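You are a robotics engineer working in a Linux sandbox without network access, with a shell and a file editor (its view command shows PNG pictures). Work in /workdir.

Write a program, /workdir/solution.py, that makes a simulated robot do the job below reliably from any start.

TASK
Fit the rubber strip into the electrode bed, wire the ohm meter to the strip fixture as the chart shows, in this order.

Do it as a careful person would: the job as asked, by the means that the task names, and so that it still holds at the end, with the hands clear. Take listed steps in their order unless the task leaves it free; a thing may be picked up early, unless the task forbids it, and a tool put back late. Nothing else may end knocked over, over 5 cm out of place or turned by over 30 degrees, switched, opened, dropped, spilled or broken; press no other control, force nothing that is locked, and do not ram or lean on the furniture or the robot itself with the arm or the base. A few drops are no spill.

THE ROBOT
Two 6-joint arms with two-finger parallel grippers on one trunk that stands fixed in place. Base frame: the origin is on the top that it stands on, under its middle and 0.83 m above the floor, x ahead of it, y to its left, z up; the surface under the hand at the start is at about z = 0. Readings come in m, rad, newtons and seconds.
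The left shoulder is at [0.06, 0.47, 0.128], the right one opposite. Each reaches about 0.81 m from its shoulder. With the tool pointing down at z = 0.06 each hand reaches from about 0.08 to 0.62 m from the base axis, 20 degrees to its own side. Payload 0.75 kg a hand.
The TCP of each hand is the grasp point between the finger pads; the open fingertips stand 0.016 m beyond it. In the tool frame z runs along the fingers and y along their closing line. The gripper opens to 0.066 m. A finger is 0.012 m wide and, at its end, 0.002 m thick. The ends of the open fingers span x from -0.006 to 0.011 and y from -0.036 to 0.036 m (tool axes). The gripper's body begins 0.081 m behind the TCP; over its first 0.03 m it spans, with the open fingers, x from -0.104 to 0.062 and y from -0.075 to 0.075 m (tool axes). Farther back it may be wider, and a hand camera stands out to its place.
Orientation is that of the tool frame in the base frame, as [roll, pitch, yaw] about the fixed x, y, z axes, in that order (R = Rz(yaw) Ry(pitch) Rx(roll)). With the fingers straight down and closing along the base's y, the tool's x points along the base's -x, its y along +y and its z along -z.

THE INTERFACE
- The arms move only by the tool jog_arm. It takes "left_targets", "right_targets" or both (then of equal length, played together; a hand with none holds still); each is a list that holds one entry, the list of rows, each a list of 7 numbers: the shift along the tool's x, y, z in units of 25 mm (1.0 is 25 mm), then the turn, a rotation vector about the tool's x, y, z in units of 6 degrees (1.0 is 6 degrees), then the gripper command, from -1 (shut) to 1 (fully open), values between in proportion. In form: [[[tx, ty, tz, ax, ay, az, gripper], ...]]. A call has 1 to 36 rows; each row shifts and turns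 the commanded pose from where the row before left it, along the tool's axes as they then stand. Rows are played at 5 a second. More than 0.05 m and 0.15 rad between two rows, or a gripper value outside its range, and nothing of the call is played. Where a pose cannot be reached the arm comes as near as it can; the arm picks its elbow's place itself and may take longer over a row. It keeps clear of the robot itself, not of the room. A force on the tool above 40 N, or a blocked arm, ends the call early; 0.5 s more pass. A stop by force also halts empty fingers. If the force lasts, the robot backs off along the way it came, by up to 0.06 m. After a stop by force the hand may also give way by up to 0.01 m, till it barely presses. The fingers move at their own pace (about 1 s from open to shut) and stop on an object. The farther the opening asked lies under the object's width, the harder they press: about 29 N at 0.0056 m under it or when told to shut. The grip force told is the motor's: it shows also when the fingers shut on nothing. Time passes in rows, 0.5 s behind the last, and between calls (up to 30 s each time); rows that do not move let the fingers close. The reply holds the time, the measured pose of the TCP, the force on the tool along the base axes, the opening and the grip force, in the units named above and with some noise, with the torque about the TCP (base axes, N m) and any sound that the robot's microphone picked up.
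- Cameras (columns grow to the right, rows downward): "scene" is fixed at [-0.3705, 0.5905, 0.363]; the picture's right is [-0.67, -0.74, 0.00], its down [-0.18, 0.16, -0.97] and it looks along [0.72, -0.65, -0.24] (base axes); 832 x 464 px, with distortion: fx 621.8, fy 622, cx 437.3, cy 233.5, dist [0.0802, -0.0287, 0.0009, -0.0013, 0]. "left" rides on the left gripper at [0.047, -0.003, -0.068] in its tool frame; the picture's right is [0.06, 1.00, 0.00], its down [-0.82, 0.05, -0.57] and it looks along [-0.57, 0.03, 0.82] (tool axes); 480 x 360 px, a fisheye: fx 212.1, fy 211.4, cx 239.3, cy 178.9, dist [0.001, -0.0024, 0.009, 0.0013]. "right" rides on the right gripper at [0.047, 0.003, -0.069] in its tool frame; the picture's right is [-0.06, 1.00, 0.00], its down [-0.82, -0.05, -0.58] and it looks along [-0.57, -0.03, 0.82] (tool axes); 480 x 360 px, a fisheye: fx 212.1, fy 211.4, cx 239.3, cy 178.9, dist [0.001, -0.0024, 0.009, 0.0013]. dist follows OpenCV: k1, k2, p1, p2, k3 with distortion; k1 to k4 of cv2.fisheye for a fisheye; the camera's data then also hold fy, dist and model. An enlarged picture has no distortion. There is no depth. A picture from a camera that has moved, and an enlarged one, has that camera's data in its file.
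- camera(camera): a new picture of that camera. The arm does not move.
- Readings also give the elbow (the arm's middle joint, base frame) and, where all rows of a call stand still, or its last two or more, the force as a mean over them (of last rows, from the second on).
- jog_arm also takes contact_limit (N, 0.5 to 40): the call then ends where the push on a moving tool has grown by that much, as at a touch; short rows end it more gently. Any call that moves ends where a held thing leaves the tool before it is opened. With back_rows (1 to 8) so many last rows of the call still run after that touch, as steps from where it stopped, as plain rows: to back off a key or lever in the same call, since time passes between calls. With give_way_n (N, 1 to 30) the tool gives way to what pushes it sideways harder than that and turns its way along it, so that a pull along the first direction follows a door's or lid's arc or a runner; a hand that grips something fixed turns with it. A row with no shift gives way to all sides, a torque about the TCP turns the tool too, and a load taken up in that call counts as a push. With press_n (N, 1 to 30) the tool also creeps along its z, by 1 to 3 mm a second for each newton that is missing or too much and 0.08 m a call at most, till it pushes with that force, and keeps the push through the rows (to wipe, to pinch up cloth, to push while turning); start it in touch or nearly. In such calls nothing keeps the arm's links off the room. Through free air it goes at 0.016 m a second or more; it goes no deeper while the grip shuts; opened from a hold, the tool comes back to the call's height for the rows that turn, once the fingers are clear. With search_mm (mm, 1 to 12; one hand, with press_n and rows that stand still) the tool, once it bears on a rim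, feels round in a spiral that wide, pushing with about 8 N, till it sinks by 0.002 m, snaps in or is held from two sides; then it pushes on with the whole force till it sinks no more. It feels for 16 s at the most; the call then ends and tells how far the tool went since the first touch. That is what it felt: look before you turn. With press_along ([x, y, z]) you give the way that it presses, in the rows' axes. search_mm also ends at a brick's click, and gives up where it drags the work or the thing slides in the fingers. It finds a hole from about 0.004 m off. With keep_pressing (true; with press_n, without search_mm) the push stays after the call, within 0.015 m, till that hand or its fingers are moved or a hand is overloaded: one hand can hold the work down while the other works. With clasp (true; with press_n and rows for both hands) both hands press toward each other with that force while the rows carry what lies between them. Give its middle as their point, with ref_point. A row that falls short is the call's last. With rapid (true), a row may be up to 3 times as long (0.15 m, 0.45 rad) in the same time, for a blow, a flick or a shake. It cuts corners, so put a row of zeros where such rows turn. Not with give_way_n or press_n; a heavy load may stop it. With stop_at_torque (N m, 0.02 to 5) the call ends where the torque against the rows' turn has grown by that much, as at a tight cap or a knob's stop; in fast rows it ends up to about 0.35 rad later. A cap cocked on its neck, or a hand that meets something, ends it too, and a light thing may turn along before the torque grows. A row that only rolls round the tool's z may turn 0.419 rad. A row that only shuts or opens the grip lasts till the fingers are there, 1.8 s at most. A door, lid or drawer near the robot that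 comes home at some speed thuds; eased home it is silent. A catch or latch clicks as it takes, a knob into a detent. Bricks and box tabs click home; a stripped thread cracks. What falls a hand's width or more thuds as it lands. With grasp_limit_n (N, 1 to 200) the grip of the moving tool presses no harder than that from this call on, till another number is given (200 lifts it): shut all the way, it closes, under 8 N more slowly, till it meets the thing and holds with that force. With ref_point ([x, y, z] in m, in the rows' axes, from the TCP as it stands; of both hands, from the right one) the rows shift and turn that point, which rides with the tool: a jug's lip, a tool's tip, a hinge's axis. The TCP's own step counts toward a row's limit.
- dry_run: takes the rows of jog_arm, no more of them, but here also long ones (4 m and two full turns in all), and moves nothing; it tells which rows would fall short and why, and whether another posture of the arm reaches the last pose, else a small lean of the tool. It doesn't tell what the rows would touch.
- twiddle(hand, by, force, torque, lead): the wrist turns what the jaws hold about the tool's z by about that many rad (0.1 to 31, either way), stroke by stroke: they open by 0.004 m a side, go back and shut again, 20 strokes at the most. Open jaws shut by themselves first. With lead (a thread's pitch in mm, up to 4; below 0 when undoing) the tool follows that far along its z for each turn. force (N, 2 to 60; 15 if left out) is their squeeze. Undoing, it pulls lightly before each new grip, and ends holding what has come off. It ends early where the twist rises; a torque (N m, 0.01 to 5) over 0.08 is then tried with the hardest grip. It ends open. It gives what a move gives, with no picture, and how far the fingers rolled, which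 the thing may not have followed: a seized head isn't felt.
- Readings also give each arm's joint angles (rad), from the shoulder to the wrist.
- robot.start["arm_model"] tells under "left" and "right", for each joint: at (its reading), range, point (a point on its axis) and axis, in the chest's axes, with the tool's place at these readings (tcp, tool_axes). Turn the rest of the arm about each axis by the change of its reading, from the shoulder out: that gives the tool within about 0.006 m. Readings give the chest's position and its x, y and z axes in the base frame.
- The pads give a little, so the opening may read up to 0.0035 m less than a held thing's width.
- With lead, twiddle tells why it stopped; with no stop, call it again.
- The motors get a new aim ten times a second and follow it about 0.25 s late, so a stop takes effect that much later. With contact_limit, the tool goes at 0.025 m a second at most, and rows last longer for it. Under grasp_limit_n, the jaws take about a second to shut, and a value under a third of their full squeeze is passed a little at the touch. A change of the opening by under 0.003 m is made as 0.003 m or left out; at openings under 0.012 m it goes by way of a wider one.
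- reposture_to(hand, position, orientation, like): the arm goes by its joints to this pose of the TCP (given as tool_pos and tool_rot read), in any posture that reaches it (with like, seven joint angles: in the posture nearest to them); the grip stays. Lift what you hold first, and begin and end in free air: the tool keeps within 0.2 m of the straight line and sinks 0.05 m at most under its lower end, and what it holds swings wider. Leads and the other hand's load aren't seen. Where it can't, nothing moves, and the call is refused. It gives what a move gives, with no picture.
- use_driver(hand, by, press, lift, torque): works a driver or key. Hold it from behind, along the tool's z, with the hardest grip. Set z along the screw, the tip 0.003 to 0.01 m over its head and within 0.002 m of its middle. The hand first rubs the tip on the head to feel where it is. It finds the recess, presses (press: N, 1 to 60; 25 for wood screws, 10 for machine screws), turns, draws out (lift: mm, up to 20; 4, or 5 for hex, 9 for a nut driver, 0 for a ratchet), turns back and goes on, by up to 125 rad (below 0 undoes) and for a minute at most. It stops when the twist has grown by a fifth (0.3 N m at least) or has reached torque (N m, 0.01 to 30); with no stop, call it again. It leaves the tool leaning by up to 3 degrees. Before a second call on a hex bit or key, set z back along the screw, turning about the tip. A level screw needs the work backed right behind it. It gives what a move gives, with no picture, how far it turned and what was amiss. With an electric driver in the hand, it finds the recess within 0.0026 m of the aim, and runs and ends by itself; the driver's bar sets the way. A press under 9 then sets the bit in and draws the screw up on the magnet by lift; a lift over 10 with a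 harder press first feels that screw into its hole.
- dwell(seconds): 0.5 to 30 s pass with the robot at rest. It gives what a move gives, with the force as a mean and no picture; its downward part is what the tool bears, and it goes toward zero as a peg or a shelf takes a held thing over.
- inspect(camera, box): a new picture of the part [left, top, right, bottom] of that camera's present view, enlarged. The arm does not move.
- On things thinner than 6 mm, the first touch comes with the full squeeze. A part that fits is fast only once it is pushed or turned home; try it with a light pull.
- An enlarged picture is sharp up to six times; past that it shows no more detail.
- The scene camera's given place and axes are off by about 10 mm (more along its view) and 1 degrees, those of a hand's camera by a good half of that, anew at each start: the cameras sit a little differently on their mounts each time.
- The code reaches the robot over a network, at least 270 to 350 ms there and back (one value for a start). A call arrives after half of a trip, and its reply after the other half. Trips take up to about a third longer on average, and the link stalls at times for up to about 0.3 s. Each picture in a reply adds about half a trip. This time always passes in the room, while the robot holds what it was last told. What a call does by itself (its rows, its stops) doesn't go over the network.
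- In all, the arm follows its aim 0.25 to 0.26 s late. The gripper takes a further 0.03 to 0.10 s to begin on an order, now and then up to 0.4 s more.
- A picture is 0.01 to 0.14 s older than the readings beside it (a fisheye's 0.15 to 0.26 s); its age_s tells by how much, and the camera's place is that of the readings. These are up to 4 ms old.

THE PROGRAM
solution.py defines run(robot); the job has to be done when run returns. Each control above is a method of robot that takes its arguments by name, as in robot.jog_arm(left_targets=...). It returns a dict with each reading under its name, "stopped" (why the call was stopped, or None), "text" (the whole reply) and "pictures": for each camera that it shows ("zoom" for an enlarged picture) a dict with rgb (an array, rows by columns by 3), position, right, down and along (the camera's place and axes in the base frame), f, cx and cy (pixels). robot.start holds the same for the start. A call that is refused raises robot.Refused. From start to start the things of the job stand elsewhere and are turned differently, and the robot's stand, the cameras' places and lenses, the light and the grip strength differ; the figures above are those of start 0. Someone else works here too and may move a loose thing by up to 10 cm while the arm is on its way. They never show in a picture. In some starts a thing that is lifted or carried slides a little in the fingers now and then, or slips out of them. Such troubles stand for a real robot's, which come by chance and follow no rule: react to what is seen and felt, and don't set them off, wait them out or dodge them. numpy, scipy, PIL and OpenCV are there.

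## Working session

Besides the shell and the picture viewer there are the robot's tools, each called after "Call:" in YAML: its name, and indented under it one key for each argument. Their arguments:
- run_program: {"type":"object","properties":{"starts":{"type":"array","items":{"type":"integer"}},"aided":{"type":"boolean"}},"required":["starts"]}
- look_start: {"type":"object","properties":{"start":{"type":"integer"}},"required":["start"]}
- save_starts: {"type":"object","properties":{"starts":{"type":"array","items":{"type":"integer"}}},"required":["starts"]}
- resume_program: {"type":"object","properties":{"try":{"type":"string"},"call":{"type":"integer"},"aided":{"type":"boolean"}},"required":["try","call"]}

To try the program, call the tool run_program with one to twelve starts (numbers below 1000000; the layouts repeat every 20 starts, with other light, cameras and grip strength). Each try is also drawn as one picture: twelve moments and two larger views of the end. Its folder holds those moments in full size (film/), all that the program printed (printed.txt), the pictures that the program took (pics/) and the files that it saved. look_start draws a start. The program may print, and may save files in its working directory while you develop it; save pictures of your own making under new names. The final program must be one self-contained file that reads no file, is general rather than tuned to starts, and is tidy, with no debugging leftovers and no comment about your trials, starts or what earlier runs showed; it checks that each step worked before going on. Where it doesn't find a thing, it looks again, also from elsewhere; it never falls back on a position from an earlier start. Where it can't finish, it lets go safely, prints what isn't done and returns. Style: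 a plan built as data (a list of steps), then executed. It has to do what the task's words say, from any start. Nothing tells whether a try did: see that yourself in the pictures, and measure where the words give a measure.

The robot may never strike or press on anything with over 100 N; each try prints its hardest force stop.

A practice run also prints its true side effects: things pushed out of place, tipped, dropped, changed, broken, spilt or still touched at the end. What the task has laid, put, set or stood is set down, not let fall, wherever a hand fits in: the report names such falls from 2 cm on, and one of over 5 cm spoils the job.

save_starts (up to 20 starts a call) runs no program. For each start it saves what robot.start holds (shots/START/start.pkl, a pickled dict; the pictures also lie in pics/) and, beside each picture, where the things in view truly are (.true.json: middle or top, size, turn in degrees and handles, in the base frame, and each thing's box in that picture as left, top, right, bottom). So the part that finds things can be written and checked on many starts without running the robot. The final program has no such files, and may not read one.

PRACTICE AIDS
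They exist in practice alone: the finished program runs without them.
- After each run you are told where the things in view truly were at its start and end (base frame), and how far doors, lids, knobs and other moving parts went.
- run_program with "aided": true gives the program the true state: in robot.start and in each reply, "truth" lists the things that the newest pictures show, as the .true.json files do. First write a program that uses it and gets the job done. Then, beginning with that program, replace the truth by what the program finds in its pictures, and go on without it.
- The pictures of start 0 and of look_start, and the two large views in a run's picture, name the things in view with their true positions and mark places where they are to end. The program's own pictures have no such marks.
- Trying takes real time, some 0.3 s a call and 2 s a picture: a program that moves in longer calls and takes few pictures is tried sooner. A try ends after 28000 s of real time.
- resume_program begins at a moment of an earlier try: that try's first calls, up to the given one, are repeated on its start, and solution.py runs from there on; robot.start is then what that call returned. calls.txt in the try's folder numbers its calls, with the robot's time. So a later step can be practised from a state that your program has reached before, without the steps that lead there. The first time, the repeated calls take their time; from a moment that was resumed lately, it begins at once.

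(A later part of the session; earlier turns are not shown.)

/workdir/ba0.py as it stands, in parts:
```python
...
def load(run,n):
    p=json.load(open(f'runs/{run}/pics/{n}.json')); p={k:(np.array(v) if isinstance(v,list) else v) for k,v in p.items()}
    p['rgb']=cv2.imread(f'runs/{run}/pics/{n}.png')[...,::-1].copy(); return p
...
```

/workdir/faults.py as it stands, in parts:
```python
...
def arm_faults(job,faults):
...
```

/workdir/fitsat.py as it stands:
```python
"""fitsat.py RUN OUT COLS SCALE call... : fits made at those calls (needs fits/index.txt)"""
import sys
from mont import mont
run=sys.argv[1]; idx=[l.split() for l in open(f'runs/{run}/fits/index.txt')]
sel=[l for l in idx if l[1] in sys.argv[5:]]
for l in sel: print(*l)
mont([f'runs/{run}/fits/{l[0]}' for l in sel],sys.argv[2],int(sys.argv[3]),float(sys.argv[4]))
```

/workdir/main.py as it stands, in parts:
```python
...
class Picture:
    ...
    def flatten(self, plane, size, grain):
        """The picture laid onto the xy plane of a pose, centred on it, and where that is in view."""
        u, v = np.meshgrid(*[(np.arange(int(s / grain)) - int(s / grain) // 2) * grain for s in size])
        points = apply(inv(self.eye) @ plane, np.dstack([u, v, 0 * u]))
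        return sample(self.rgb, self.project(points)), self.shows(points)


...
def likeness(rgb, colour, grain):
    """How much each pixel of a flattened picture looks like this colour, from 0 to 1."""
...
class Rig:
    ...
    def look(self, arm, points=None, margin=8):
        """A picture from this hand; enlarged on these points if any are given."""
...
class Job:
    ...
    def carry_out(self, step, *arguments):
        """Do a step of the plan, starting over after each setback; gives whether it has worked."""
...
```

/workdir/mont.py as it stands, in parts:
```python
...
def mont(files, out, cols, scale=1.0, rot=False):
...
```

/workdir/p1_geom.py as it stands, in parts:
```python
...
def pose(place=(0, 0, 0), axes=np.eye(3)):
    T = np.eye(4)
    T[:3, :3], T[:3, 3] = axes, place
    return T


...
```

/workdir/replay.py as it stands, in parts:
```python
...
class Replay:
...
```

View /workdir/v/a.png

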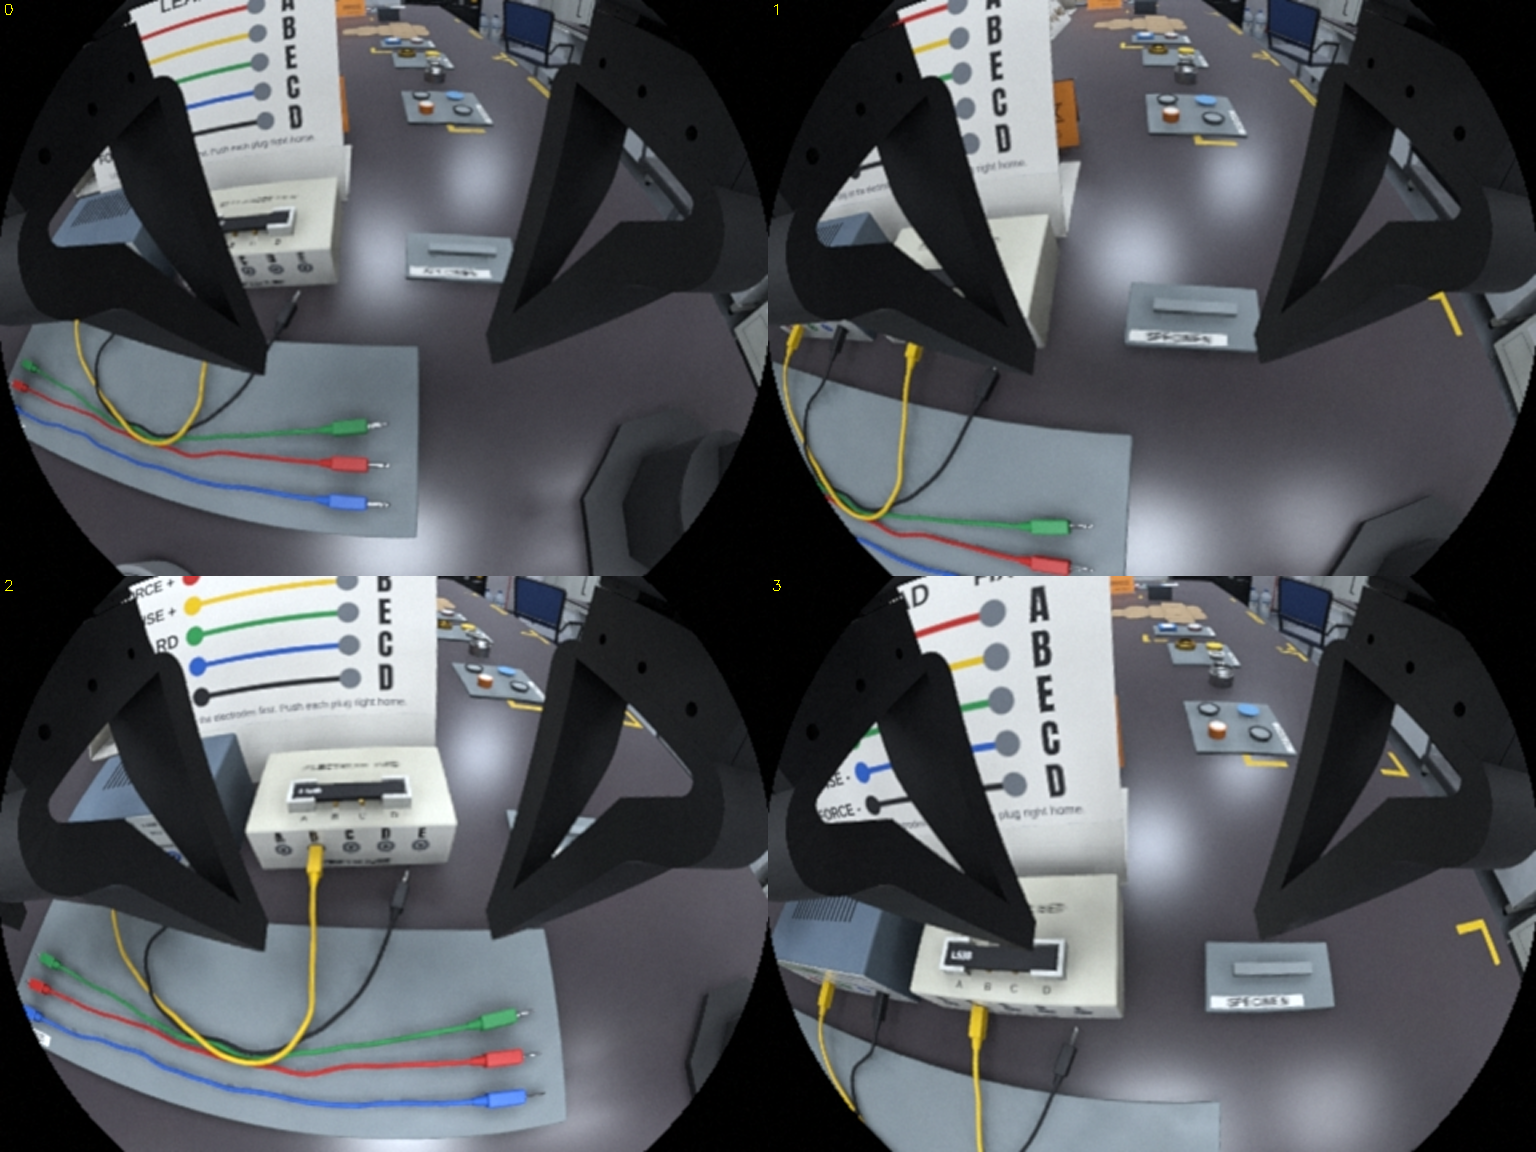

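View /workdir/v/b.png

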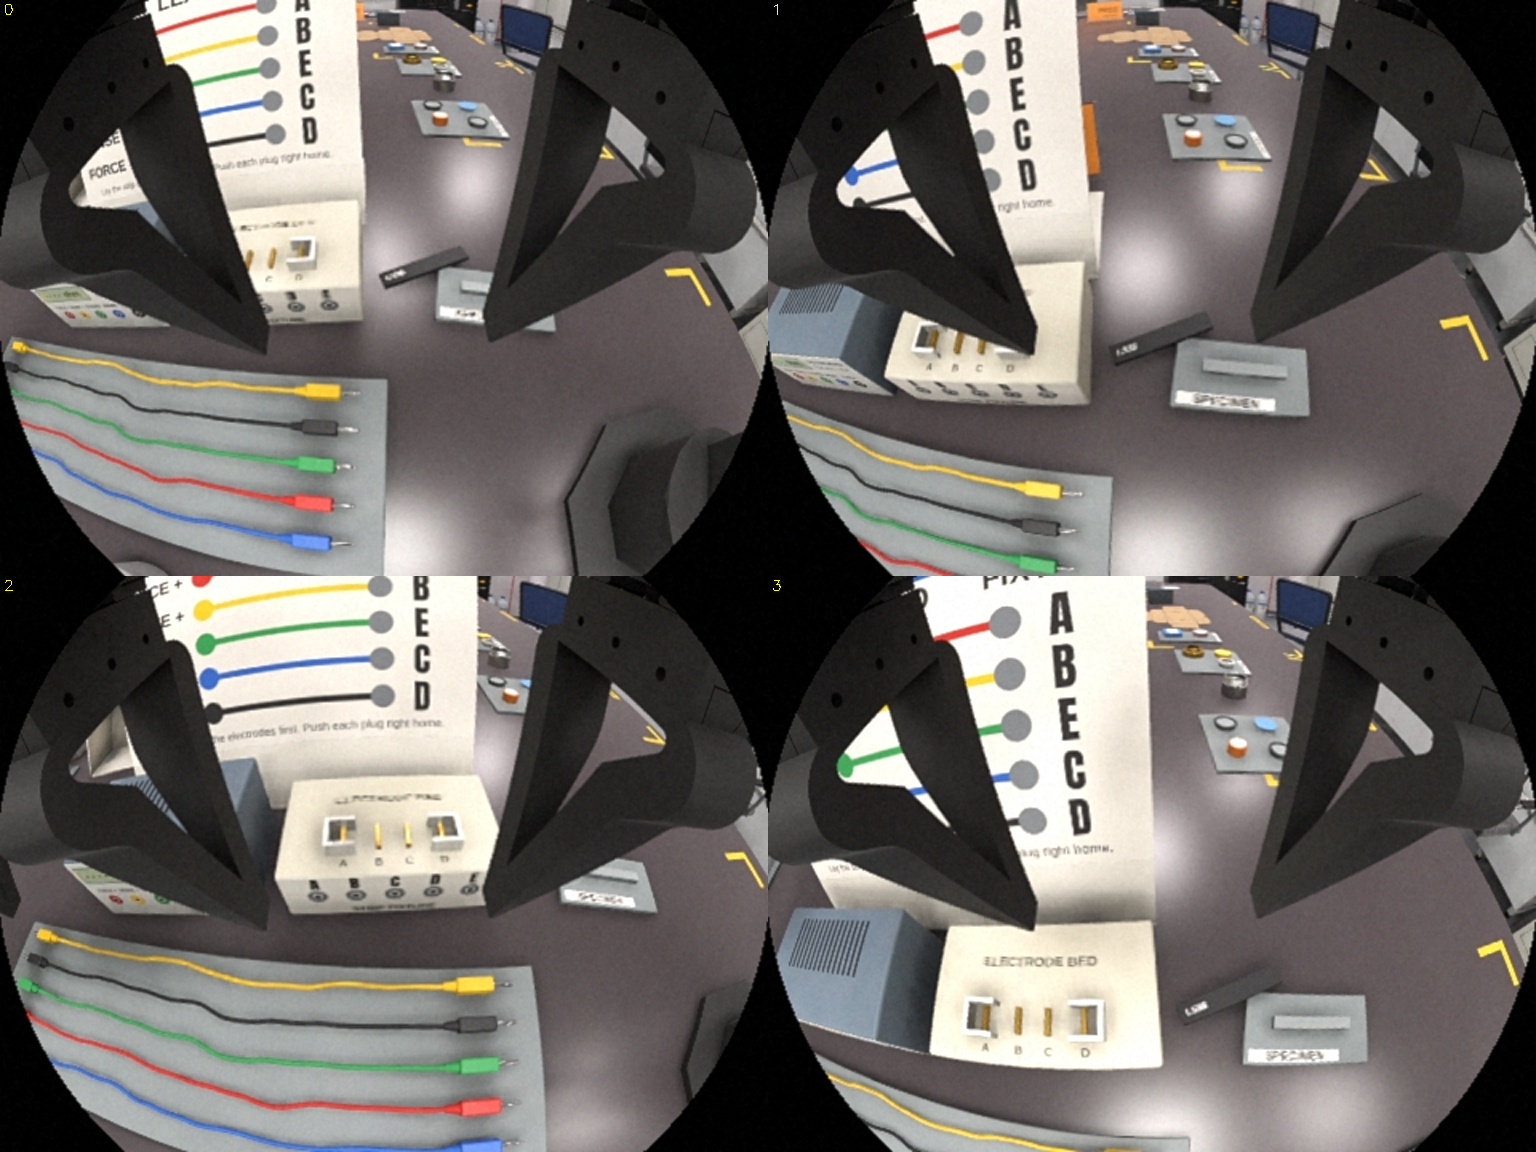

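```bash
cd /workdir && cat replay.py t_chart0.py dev.py mont.py; ls shots | head -30; ls ck | head -30
```

```text
"""replay a recorded run offline (replies in recorded order), stop when `until(job,n)` or calls run out"""
import numpy as np, cv2, pickle, main as M
from dev import calls
np.set_printoptions(precision=2,suppress=True,linewidth=200)
class End(BaseException): pass
class Replay:
    class Refused(Exception): pass
    def __init__(s,run,upto=None):
        s.c=calls(run); s.start=s.c[0][2]; s.n=0; s.upto=upto or len(s.c)-1; s.truth=s.start.get('truth')
    def __getattr__(s,name):
        def call(**k):
            if s.n>=s.upto: raise End()
            n,kk,r=s.c[s.n+1]
            if n!=name: print('replay diverged at',s.n+1,n,name); raise End()
            s.n+=1; s.truth=r.get('truth',s.truth); return r
        return call
def replay(run,upto=None,patch=None):
    robot=Replay(run,upto); job=M.Job(robot)
    if patch: patch(job)
    try:
        for _,step,*a in M.PLAN: step(job,*a)
    except (End,M.Trouble) as e: pass
    return job,robot
def checkpoints(run,method,which,tag=None):
    """pickle the job just before the k-th calls of a method -> ck/<run>_<method><k>.pkl"""
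    import os; os.makedirs('ck',exist_ok=True); count=[0]
    robot=Replay(run); job=M.Job(robot); f=getattr(job,method)
    def g(*a):
        k=count[0]; count[0]+=1
        if k in which:
            rig=job.rig; r=rig.robot; rig.robot=None
            pickle.dump(({n:v for n,v in job.__dict__.items() if not callable(v)},dict(args=a),robot.n),open(f'ck/{run}_{method}{k}.pkl','wb')); rig.robot=r
            print(f'ck/{run}_{method}{k}.pkl call',robot.n,[getattr(x,'name',x) for y in a for x in (y if isinstance(y,(list,dict,set)) else [y])],flush=True)
            if k==max(which): raise End()
        return f(*a)
    setattr(job,method,g)
    try:
        for _,step,*a in M.PLAN: step(job,*a)
    except (End,M.Trouble): pass
import sys, glob, os, pickle, main as M, numpy as np
from replay import Replay, End
for run in sys.argv[1:]:
    run=os.path.basename(run); robot=Replay(run); job=M.Job(robot); pics={}; look=job.rig.look
    def l(arm,*a,**k):
        p=look(arm,*a,**k); pics[robot.n]=(arm,p); return p
    job.rig.look=l
    job.find_boxes(); job.calibrate()
    for arm,p in pics.values(): p.eye=arm.eye_at(p.joints,arm.errors)
    out={n:p for n,(a,p) in pics.items() if n in(3,5,7,8)}
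    pickle.dump((out,job.rig.box('fixture'),job.rig.box('meter')),open(f'chart/{run}.pkl','wb'))
import numpy as np, pickle, os, time, json, cv2
from scipy.spatial.transform import Rotation as Rot

def rot_of(rpy): return Rot.from_euler('xyz', rpy).as_matrix()
def down(yaw=0., tilt=0., roll=0.):
    return Rot.from_euler('z', yaw, degrees=True).as_matrix() @ Rot.from_euler('x', roll, degrees=True).as_matrix() @ Rot.from_euler('y', -tilt, degrees=True).as_matrix() @ np.diag([-1., 1, -1])

def camR(pic): 
    M=np.array([pic['right'],pic['down'],pic['along']]).T
    u,_,v=np.linalg.svd(M); return u@v
def projc(pic,X):
    X=np.asarray(X,float)
    if pic.get('model')=='fisheye':
        r=np.hypot(X[...,0],X[...,1])+1e-12; th=np.arctan2(r,X[...,2]); k=pic['dist']
        d=th*(1+k[0]*th**2+k[1]*th**4+k[2]*th**6+k[3]*th**8)
        return np.stack([pic['cx']+pic['f']*d*X[...,0]/r, pic['cy']+pic['fy']*d*X[...,1]/r],-1)
    x=X[...,0]/X[...,2]; y=X[...,1]/X[...,2]
    if pic.get('model')=='radial':
        k=pic['dist']; r2=x*x+y*y; s=1+k[0]*r2+k[1]*r2**2+k[4]*r2**3
        x,y=x*s+2*k[2]*x*y+k[3]*(r2+2*x*x), y*s+k[2]*(r2+2*y*y)+2*k[3]*x*y
    return np.stack([pic['cx']+pic['f']*x,pic['cy']+pic.get('fy',pic['f'])*y],-1)
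def proj(pic,P): return projc(pic,(np.asarray(P)-pic['position'])@camR(pic))
def box_of(pic,P,m=10):
    uv=proj(pic,P); h,w=pic['rgb'].shape[:2]
    lo=np.maximum(uv.min(0)-m,0); hi=np.minimum(uv.max(0)+m,[w,h])
    return [int(lo[0]),int(lo[1]),int(hi[0]),int(hi[1])]

class Arm:
    def __init__(s, robot, side):
        s.robot, s.side = robot, side
        s.read(robot.start); s.cp, s.cR = s.p.copy(), s.R.copy(); s.g = 1.0
    def read(s, r):
        s.p = np.array(r[s.side+'_tool_pos']); s.R = rot_of(r[s.side+'_tool_rot']); s.last = r
    def rows(s, p, R, g, step=0.03, astep=0.12, hold=0):
        rv = Rot.from_matrix(s.cR.T @ R).as_rotvec()
        n = int(max(1, np.ceil(np.linalg.norm(p-s.cp)/step), np.ceil(np.linalg.norm(rv)/astep)))
        out = []; Rk = s.cR
        for k in range(n):
            out.append(list(Rk.T @ (p-s.cp)/n/0.025) + list(rv/n/np.radians(6)) + [g])
            Rk = Rk @ Rot.from_rotvec(rv/n).as_matrix()
        return out + [[0,0,0,0,0,0,g]]*hold
    def go(s, p, R=None, g=None, **k):
        p = np.array(p, float); R = s.cR if R is None else R; s.g = s.g if g is None else g
        kw = {a:k.pop(a) for a in list(k) if a not in ('step','astep','hold')}
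        rows = s.rows(p, R, s.g, **k)
        r = s.robot.jog_arm(**{s.side+'_targets': [[[float(x) for x in w] for w in rows]]}, **kw)
        s.read(r); s.cp, s.cR = p, R
        if 0: print(s.side, "cmd", p.round(4), 'err mm', ((s.p-p)*1000).round(1), 'deg', np.degrees(Rot.from_matrix(s.R@R.T).as_rotvec()).round(2), r['stopped'], r[s.side+'_contact_force'], r['clock'])
        return r

class Rec:
    """logs every call"""
    def __init__(s,robot):
        s._r=robot; s.start=robot.start; s.Refused=robot.Refused; s.f=open('calls.pkl','wb'); pickle.dump(('start',{},robot.start),s.f)
    def __getattr__(s,n):
        fn=getattr(s._r,n)
        def call(**k):
            r=fn(**k); pickle.dump((n,k,r),s.f); s.f.flush(); return r
        return call
def calls(run):
    out=[]; f=open(f'/workdir/runs/{run}/calls.pkl','rb')
    while True:
        try: out.append(pickle.load(f))
        except EOFError: return out
import sys, cv2, numpy as np
def mont(files, out, cols, scale=1.0, rot=False):
    ims=[cv2.imread(f) if isinstance(f,str) else f for f in files]
    if rot: ims=[i[::-1,::-1].copy() for i in ims]
    ims=[cv2.resize(i,None,fx=scale,fy=scale,interpolation=cv2.INTER_AREA if scale<1 else cv2.INTER_CUBIC) for i in ims]
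    h=max(i.shape[0] for i in ims); w=max(i.shape[1] for i in ims)
    rows=(len(ims)+cols-1)//cols
    M=np.zeros((rows*h,cols*w,3),np.uint8)
    for k,i in enumerate(ims):
        r,c=divmod(k,cols); M[r*h:r*h+i.shape[0],c*w:c*w+i.shape[1]]=i
        cv2.putText(M,str(k),(c*w+3,r*h+14),0,0.5,(0,255,255),1)
    cv2.imwrite(out,M)
if __name__=='__main__':
    mont(sys.argv[4:],sys.argv[1],int(sys.argv[2]),float(sys.argv[3]))
0
1
10
11
12
13
14
15
16
17
18
19
2
3
4
5
6
7
8
9
023_start100_drive0.pkl
023_start100_drive4.pkl
023_start101_drive1.pkl
023_start101_drive7.pkl
023_start103_drive7.pkl
023_start106_drive1.pkl
023_start108_drive0.pkl
023_start109_drive0.pkl
026_start101_195.pkl
026_start103_169.pkl
026_start103_173.pkl
026_start104_120.pkl
026_start104_135.pkl
026_start106_84.pkl
026_start108_93.pkl
strips.pkl
```

```bash
cd /workdir && awk '$2>=44 && $2<=125' runs/033_start501/fits/index.txt | awk '$3>0.55' | head -40; echo; awk '$2>=198 && $2<=245' runs/033_start500/fits/index.txt | head -40; ls runs/033_start501/fits | wc -l
```

```text
055_Strip.jpg 54 0.81 126
057_Strip.jpg 54 0.83 128
059_Strip.jpg 55 0.85 132
060_Strip.jpg 55 0.83 131
101_Strip.jpg 73 0.68 76
104_Strip.jpg 77 0.72 71
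105_Strip.jpg 77 0.77 64
106_Strip.jpg 77 0.72 71
107_Strip.jpg 78 0.71 73
108_Strip.jpg 78 0.74 64
109_Strip.jpg 78 0.70 67
110_Strip.jpg 79 0.76 80
111_Strip.jpg 79 0.78 69
112_Strip.jpg 79 0.81 71
125_Strip.jpg 85 0.58 67
139_Strip.jpg 94 0.59 94
154_Strip.jpg 100 0.71 102
155_Strip.jpg 100 0.69 92
156_Strip.jpg 100 0.73 100
163_Strip.jpg 103 0.62 87
164_Strip.jpg 103 0.58 93
165_Strip.jpg 103 0.65 91
172_Strip.jpg 106 0.58 93
173_Strip.jpg 106 0.62 99
174_Strip.jpg 106 0.60 95
175_Strip.jpg 107 0.81 100
176_Strip.jpg 107 0.72 113
177_Strip.jpg 107 0.81 100
185_Strip.jpg 114 0.57 87
186_Strip.jpg 115 0.56 85

115_box_shape.jpg 198 0.87 245
116_Strip.jpg 198 0.97 67
117_Plug.jpg 198 1.00 70
118_Plug.jpg 202 0.57 56
119_Plug.jpg 202 0.61 60
120_Plug.jpg 203 0.51 58
121_Plug.jpg 203 0.44 58
122_Plug.jpg 203 0.47 58
123_Plug.jpg 204 0.54 67
124_Plug.jpg 204 0.62 77
125_Plug.jpg 204 0.56 70
126_Plug.jpg 205 0.82 70
127_Plug.jpg 205 0.33 33
128_Plug.jpg 205 0.40 52
129_Plug.jpg 209 0.38 43
130_Plug.jpg 209 0.42 53
131_Plug.jpg 210 0.41 50
132_Plug.jpg 210 0.20 23
133_Plug.jpg 210 0.42 50
134_Plug.jpg 211 0.41 50
135_Plug.jpg 211 0.15 18
136_Plug.jpg 211 0.41 53
137_Plug.jpg 212 0.63 80
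138_Plug.jpg 212 0.62 78
139_Plug.jpg 212 0.65 82
140_Plug.jpg 213 0.60 76
141_Plug.jpg 213 0.68 86
142_Plug.jpg 213 0.59 76
143_Plug.jpg 214 0.43 51
144_Plug.jpg 214 0.34 44
145_Plug.jpg 214 0.34 44
146_Plug.jpg 218 0.37 34
147_Plug.jpg 218 0.34 35
148_Plug.jpg 218 0.49 43
149_Plug.jpg 219 0.41 54
150_Plug.jpg 220 0.36 47
151_Plug.jpg 220 0.58 74
152_Plug.jpg 220 0.59 63
153_Plug.jpg 221 0.38 42
154_Plug.jpg 221 0.46 50
1515
```

```bash
cd /workdir && python3 fitsat.py 033_start501 v/a.png 4 0.8 54 55 77 79 107 >/dev/null; python3 fitsat.py 033_start500 v/b.png 6 0.55 202 203 204 205 212 213 220 >/dev/null
```

```text
(no output)
```

View /workdir/v/a.png

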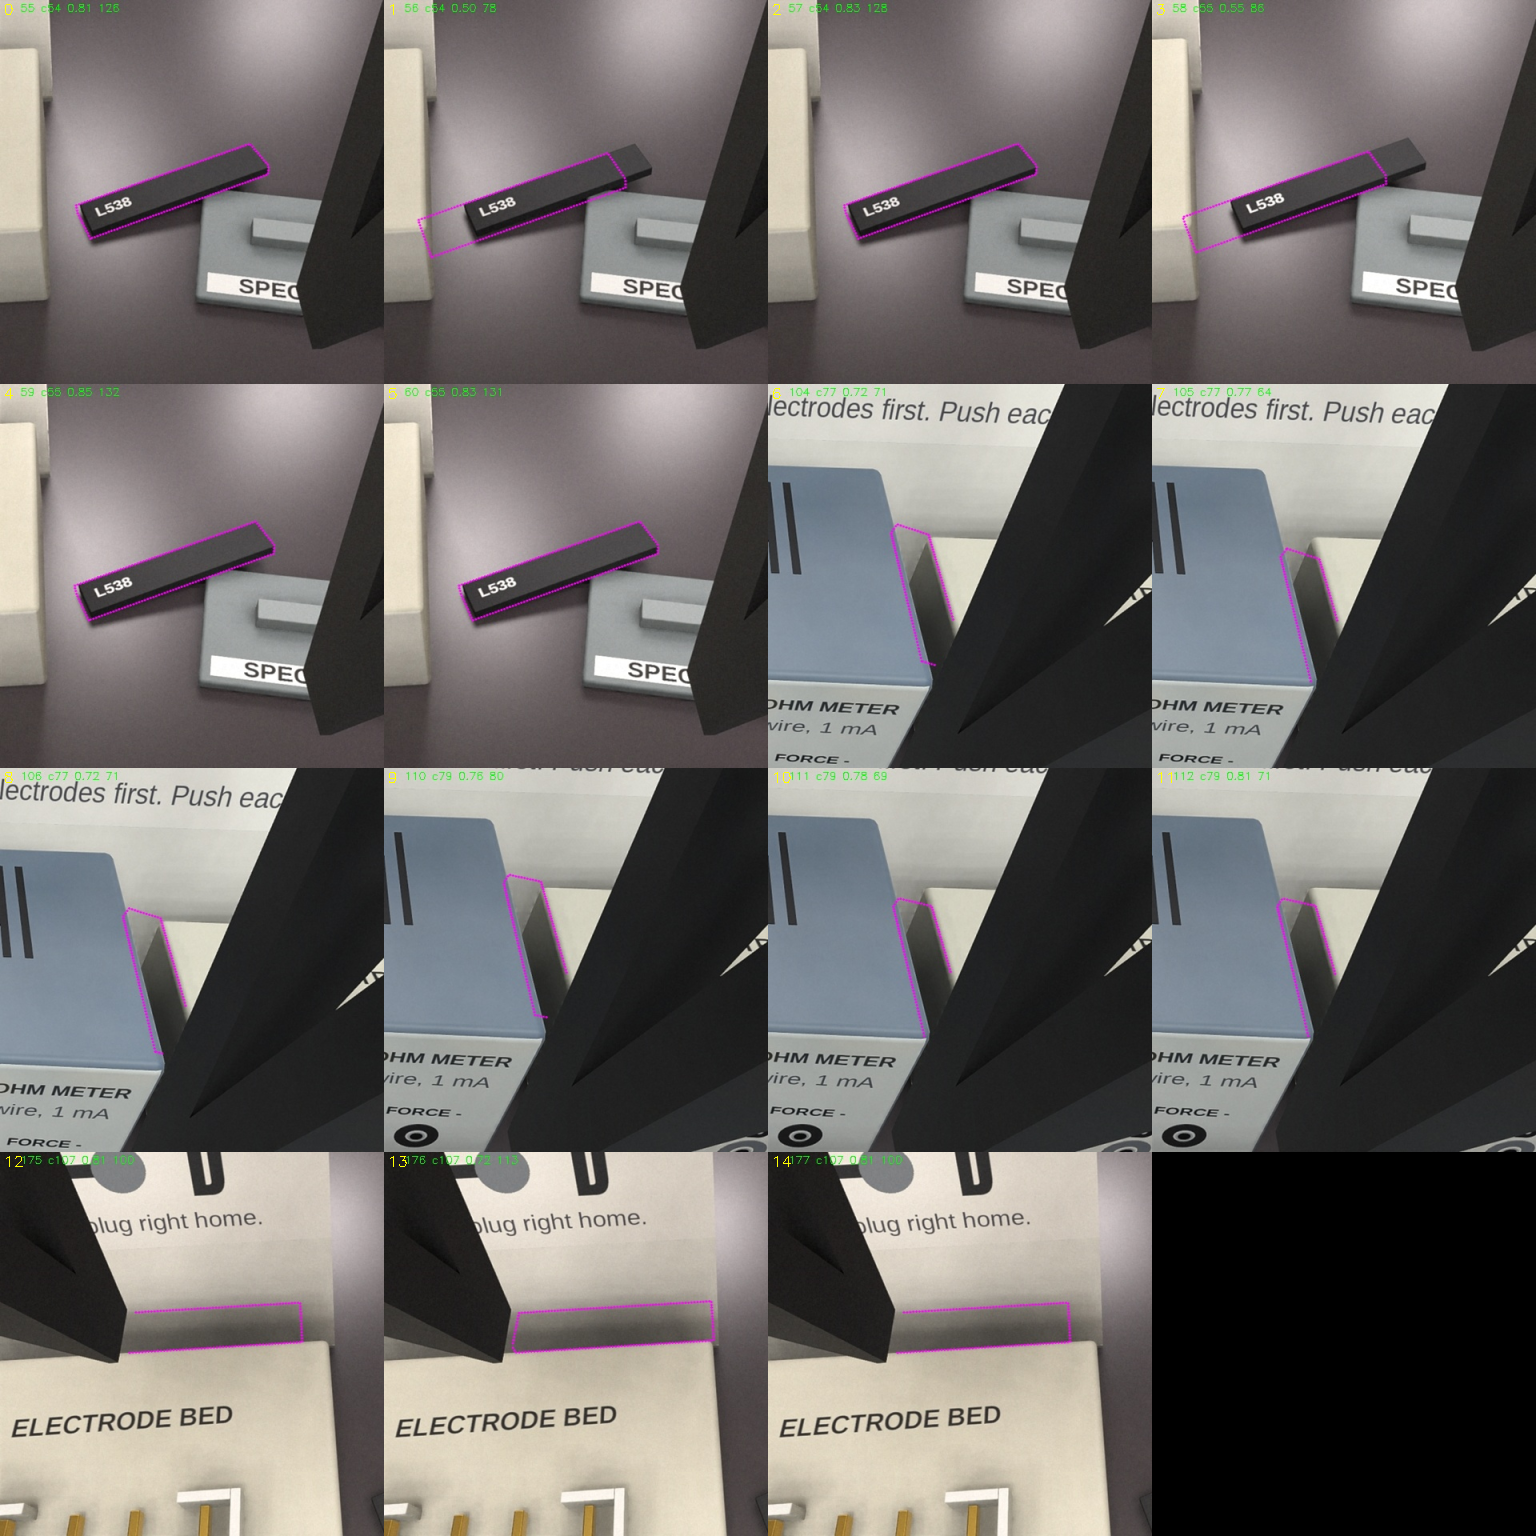

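View /workdir/v/b.png

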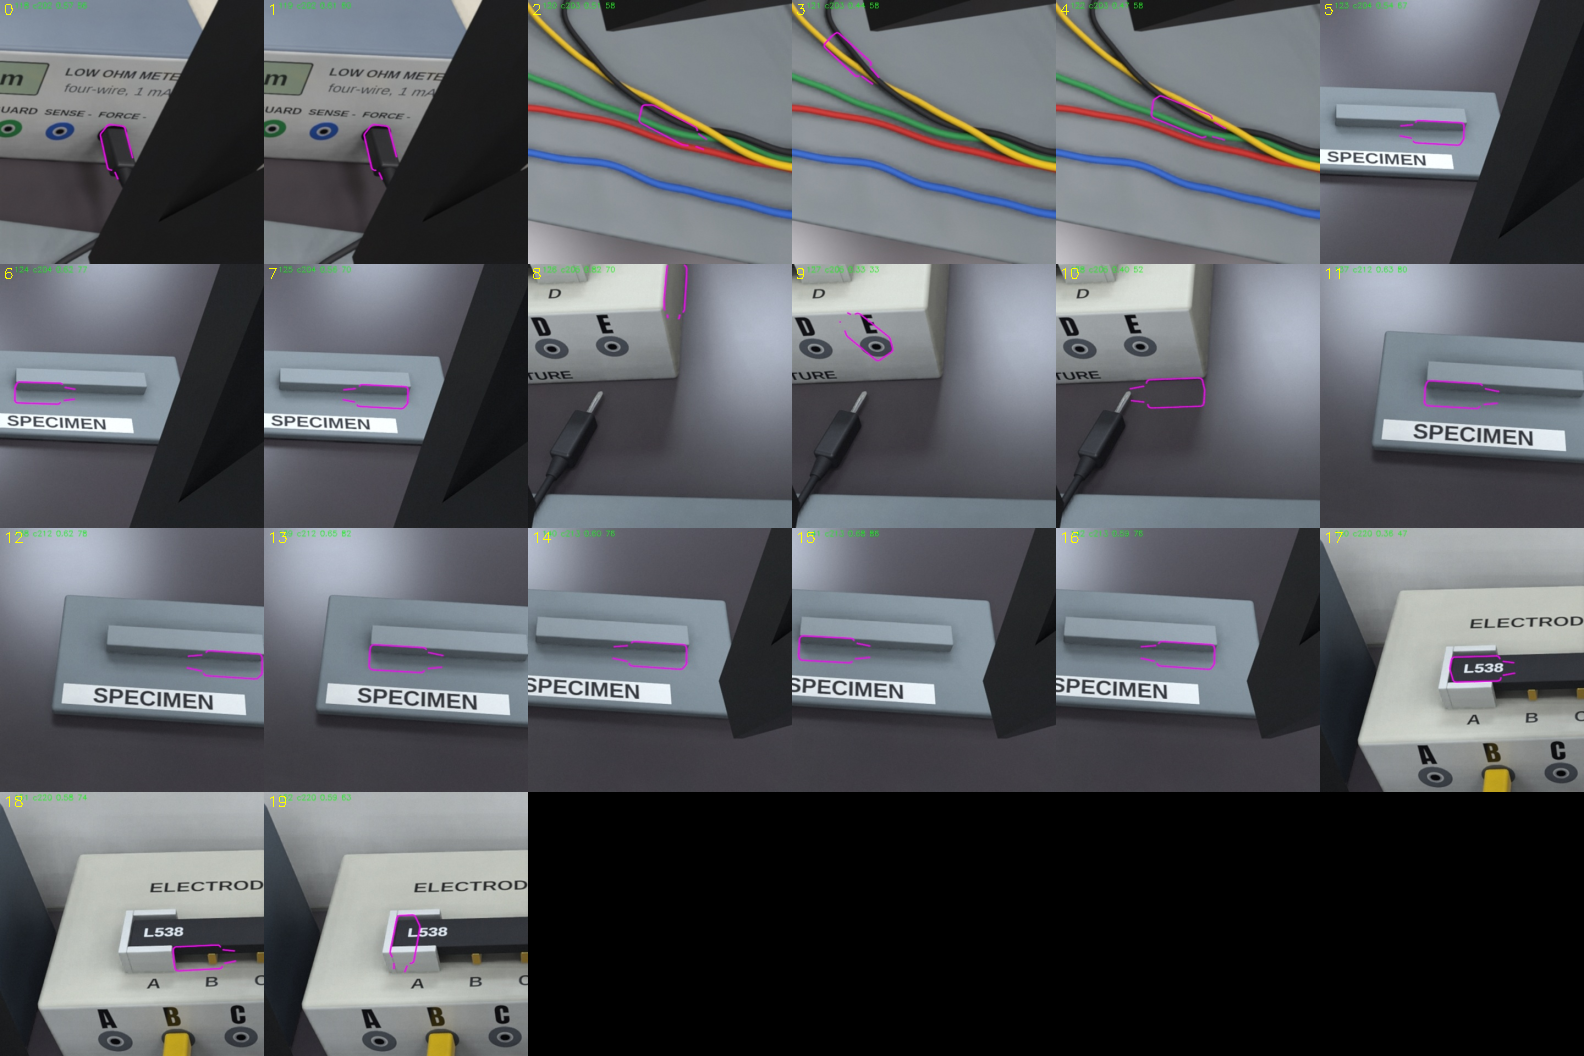

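```bash
cd /workdir && mkdir -p dark && cat > t_dark0.py <<'E'
"""replay a fault run and keep its calibrated search pictures"""
import sys, os, pickle, main as M, numpy as np, faults, dbg
from replay import Replay, End
T={500:[('S_lift',),('P_mid',0,0,.1),('P_front',1,1)],
   501:[('S_mid',.4),('P_mid',0,1,.5),('P_front',1,0)],
   502:[('S_mid',.75),('P_front',0,0),('P_mid',1,1,.9)],
   503:[('S_top',),('P_front',0,1),('P_mid',1,0,.6)],
   504:[('S_bed',6,5,20,6),('P_slide',0,0,[3,0,2,0,6,0]),('B',1,'aim_plugs','fixture',[40,-50,0,8])]}
faults.log=lambda *a:None
run,a,b=sys.argv[1],int(sys.argv[2]),int(sys.argv[3])
robot=Replay(run,b); job=M.Job(robot); pics={}; look=job.rig.look
def l(arm,*x,**k):
    p=look(arm,*x,**k)
    if robot.n>=a: pics[robot.n]=(arm.side,p,robot.truth)
    return p
job.rig.look=l; faults.arm_faults(job,T[int(run[-3:])])
try:
    for name,*step in M.PLAN: job.carry_out(*step)
except End: pass
pickle.dump((pics,dict(job.rig.boxes)),open(f'dark/{run}.pkl','wb')); print(run,len(pics),robot.n)
E
(timeout 560 python3 t_dark0.py 033_start500 198 240 & timeout 560 python3 t_dark0.py 033_start501 43 115; wait)
```

```text
Setback: the held thing left the tool
Setback: the held thing left the tool
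Setback: the held thing left the tool
Setback: the black plug for the fixture can't be found
033_start500 37 240
Setback: the held thing left the tool
033_start501 68 115
```

```bash
cd /workdir && cat > t_dark1.py <<'E'
import pickle, main as M, numpy as np, cv2
from mont import mont
pics,boxes=pickle.load(open('dark/033_start500.pkl','rb')); ims=[]
for n in (201,208,217,225,234):
    side,p,truth=pics[n]
    flat,seen=p.flatten(M.pose([.315,-.104,.010]),(.24,.24),.0015)
    like=np.where(seen,M.likeness(flat,'black',.0015),.25)
    up=lambda a:np.ascontiguousarray(np.transpose(a,(1,0,2))[::-1,::-1])
    ims.append(up(np.clip(flat[...,::-1]*2,0,255).astype(np.uint8))); ims.append(up(np.dstack([like*255]*3).astype(np.uint8)))
    print(n,flat[78:83,78:83].mean((0,1)),flat[90:95,78:83].mean((0,1)),flat[65:70,78:83].mean((0,1)))
mont(ims[0::2]+ims[1::2],'v/a.png',5,2)
E
python3 t_dark1.py
```

```text
201 [52.07492  52.417656 57.773983] [58.353165 55.93797  61.379295] [53.227814 50.505272 55.148945]
208 [45.398087 47.441406 52.036564] [55.070156 53.259296 59.227577] [49.91539  47.52297  52.661953]
217 [54.04742  54.37863  59.922344] [54.979218 53.042187 57.96945 ] [60.786797 58.03242  63.770508]
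225 [60.543438 63.304844 68.76023 ] [69.865974 68.96304  75.28394 ] [79.79426 78.94555 86.0714 ]
234 [54.397617 54.41879  59.37207 ] [59.00445  56.744648 61.432343] [54.15988  52.15832  56.228672]
```

View /workdir/v/a.png

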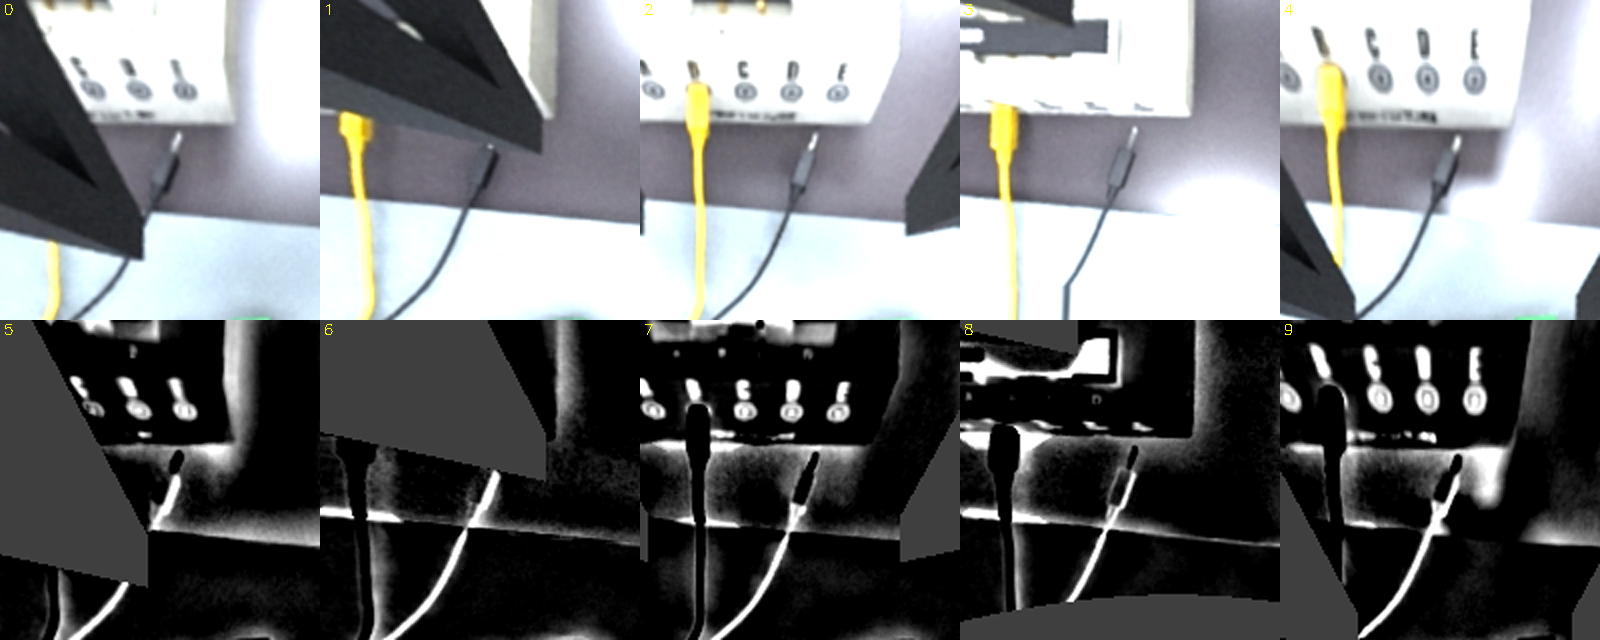

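```bash
cd /workdir && grep -v "  fit " runs/033_start504/log.txt | sed -n 1,40p | cut -c1-150; awk '$2>=45 && $2<=135 && $3>0.7' runs/033_start504/fits/index.txt | tr '\n' ';'; echo; grep -v "  fit " runs/033_start502/log.txt | sed -n 5,16p | cut -c1-150;  awk '$2>=45 && $2<=135 && $3>0.8' runs/033_start502/fits/index.txt | tr '\n' ';'; echo; awk '$2>=45 && $2<=135 && $3>0.8' runs/033_start503/fits/index.txt | tr '\n' ';'
```

```text
[27 41s] > grasp strip
[32 57s]   run_up right [-1.64 -0.93 -2.22] F [1.7 1.5 2.4]
[33 60s]   run_up right [-0.17  0.43 -1.  ] F [0.  0.3 2.4]
[36 64s] > aim_strip
[41 73s] FAULT drop strip [370.99 -57.75  88.54]
[43 77s] PRINT Setback: the held thing left the tool
[45 81s] > search strip
[125 168s] > grasp strip
[128 194s] PRINT Setback: the strip isn't where it was
[129 196s] > search strip
[205 282s] > grasp strip
[208 308s] PRINT Setback: the strip isn't where it was
[209 311s] > find_boxes
[212 318s] > search strip
[289 411s] > grasp strip
[292 434s] PRINT Setback: the strip isn't where it was
[293 437s] > search strip
[364 516s] > grasp strip
[367 541s] PRINT Setback: the strip isn't where it was
[368 544s] > search strip
[444 628s] > grasp strip
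[447 654s] PRINT Setback: the strip isn't where it was
[448 657s] > find_boxes
[451 664s] > search strip
[525 751s] > grasp strip
[528 776s] PRINT Setback: the strip isn't where it was
[529 779s] > search strip
[608 864s] > grasp strip
[611 890s] PRINT Setback: the strip isn't where it was
[612 893s] > search strip
[687 975s] > grasp strip
[690 1002s] PRINT Setback: the strip isn't where it was
[691 1004s] > find_boxes
[694 1012s] > search strip
[774 1103s] > grasp strip
[777 1129s] PRINT Setback: the strip isn't where it was
[779 1137s] PRINT Could not fit the strip into the electrode bed. The strip isn't home. The red plug for the meter isn't home. The red plug for the fi
036_Strip.jpg 52 0.81 128;037_Strip.jpg 52 0.73 114;038_Strip.jpg 52 0.80 127;042_Strip.jpg 54 0.76 119;043_Strip.jpg 54 0.72 113;044_Strip.jpg 54 0.81 128;045_Strip.jpg 55 0.73 115;084_Strip.jpg 72 0.75 120;085_Strip.jpg 72 0.74 119;113_Strip.jpg 86 0.79 125;121_Strip.jpg 91 0.78 118;122_Strip.jpg 91 0.75 115;123_Strip.jpg 91 0.78 120;124_Strip.jpg 92 0.73 113;127_Strip.jpg 93 0.80 123;128_Strip.jpg 93 0.80 100;146_Strip.jpg 103 0.74 114;148_Strip.jpg 103 0.71 110;161_Strip.jpg 108 0.79 123;162_Strip.jpg 108 0.76 117;163_Strip.jpg 108 0.78 122;164_Strip.jpg 109 0.80 125;165_Strip.jpg 109 0.75 115;166_Strip.jpg 109 0.76 116;198_Strip.jpg 125 0.86 95;199_Strip.jpg 125 0.76 87;200_Strip.jpg 125 0.89 96;204_Strip.jpg 134 0.80 126;205_Strip.jpg 134 0.72 111;206_Strip.jpg 134 0.81 128;
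[42 73s] > search strip
[110 143s] > grasp strip
[111 159s] PRINT Setback: there is no room to take the strip
[112 161s] > search strip
[180 229s] > grasp strip
[181 246s] PRINT Setback: there is no room to take the strip
[182 248s] > find_boxes
[185 251s] > search strip
[255 328s] > grasp strip
[256 344s] PRINT Setback: there is no room to take the strip
[257 346s] > search strip
[322 411s] > grasp strip
098_Strip.jpg 73 0.84 104;110_Strip.jpg 78 0.85 93;113_Strip.jpg 79 0.81 87;115_Strip.jpg 79 0.81 87;186_Strip.jpg 110 0.99 143;
159_Strip.jpg 99 0.87 131;160_Strip.jpg 99 0.87 131;161_Strip.jpg 99 0.86 130;165_Strip.jpg 101 0.89 136;166_Strip.jpg 101 0.88 128;167_Strip.jpg 101 0.90 137;168_Strip.jpg 102 0.89 135;169_Strip.jpg 102 0.84 127;170_Strip.jpg 102 0.89 135;171_Strip.jpg 103 0.87 132;172_Strip.jpg 103 0.86 124;173_Strip.jpg 103 0.88 119;188_Strip.jpg 109 0.94 134;
```

```bash
cd /workdir && python3 mont.py v/a.png 4 0.8 runs/033_start504/fits/{036,084,121,127,161,198,200}_Strip.jpg runs/033_start502/fits/{098,110,186}_Strip.jpg runs/033_start503/fits/{167,188}_Strip.jpg
```

```text
(no output)
```

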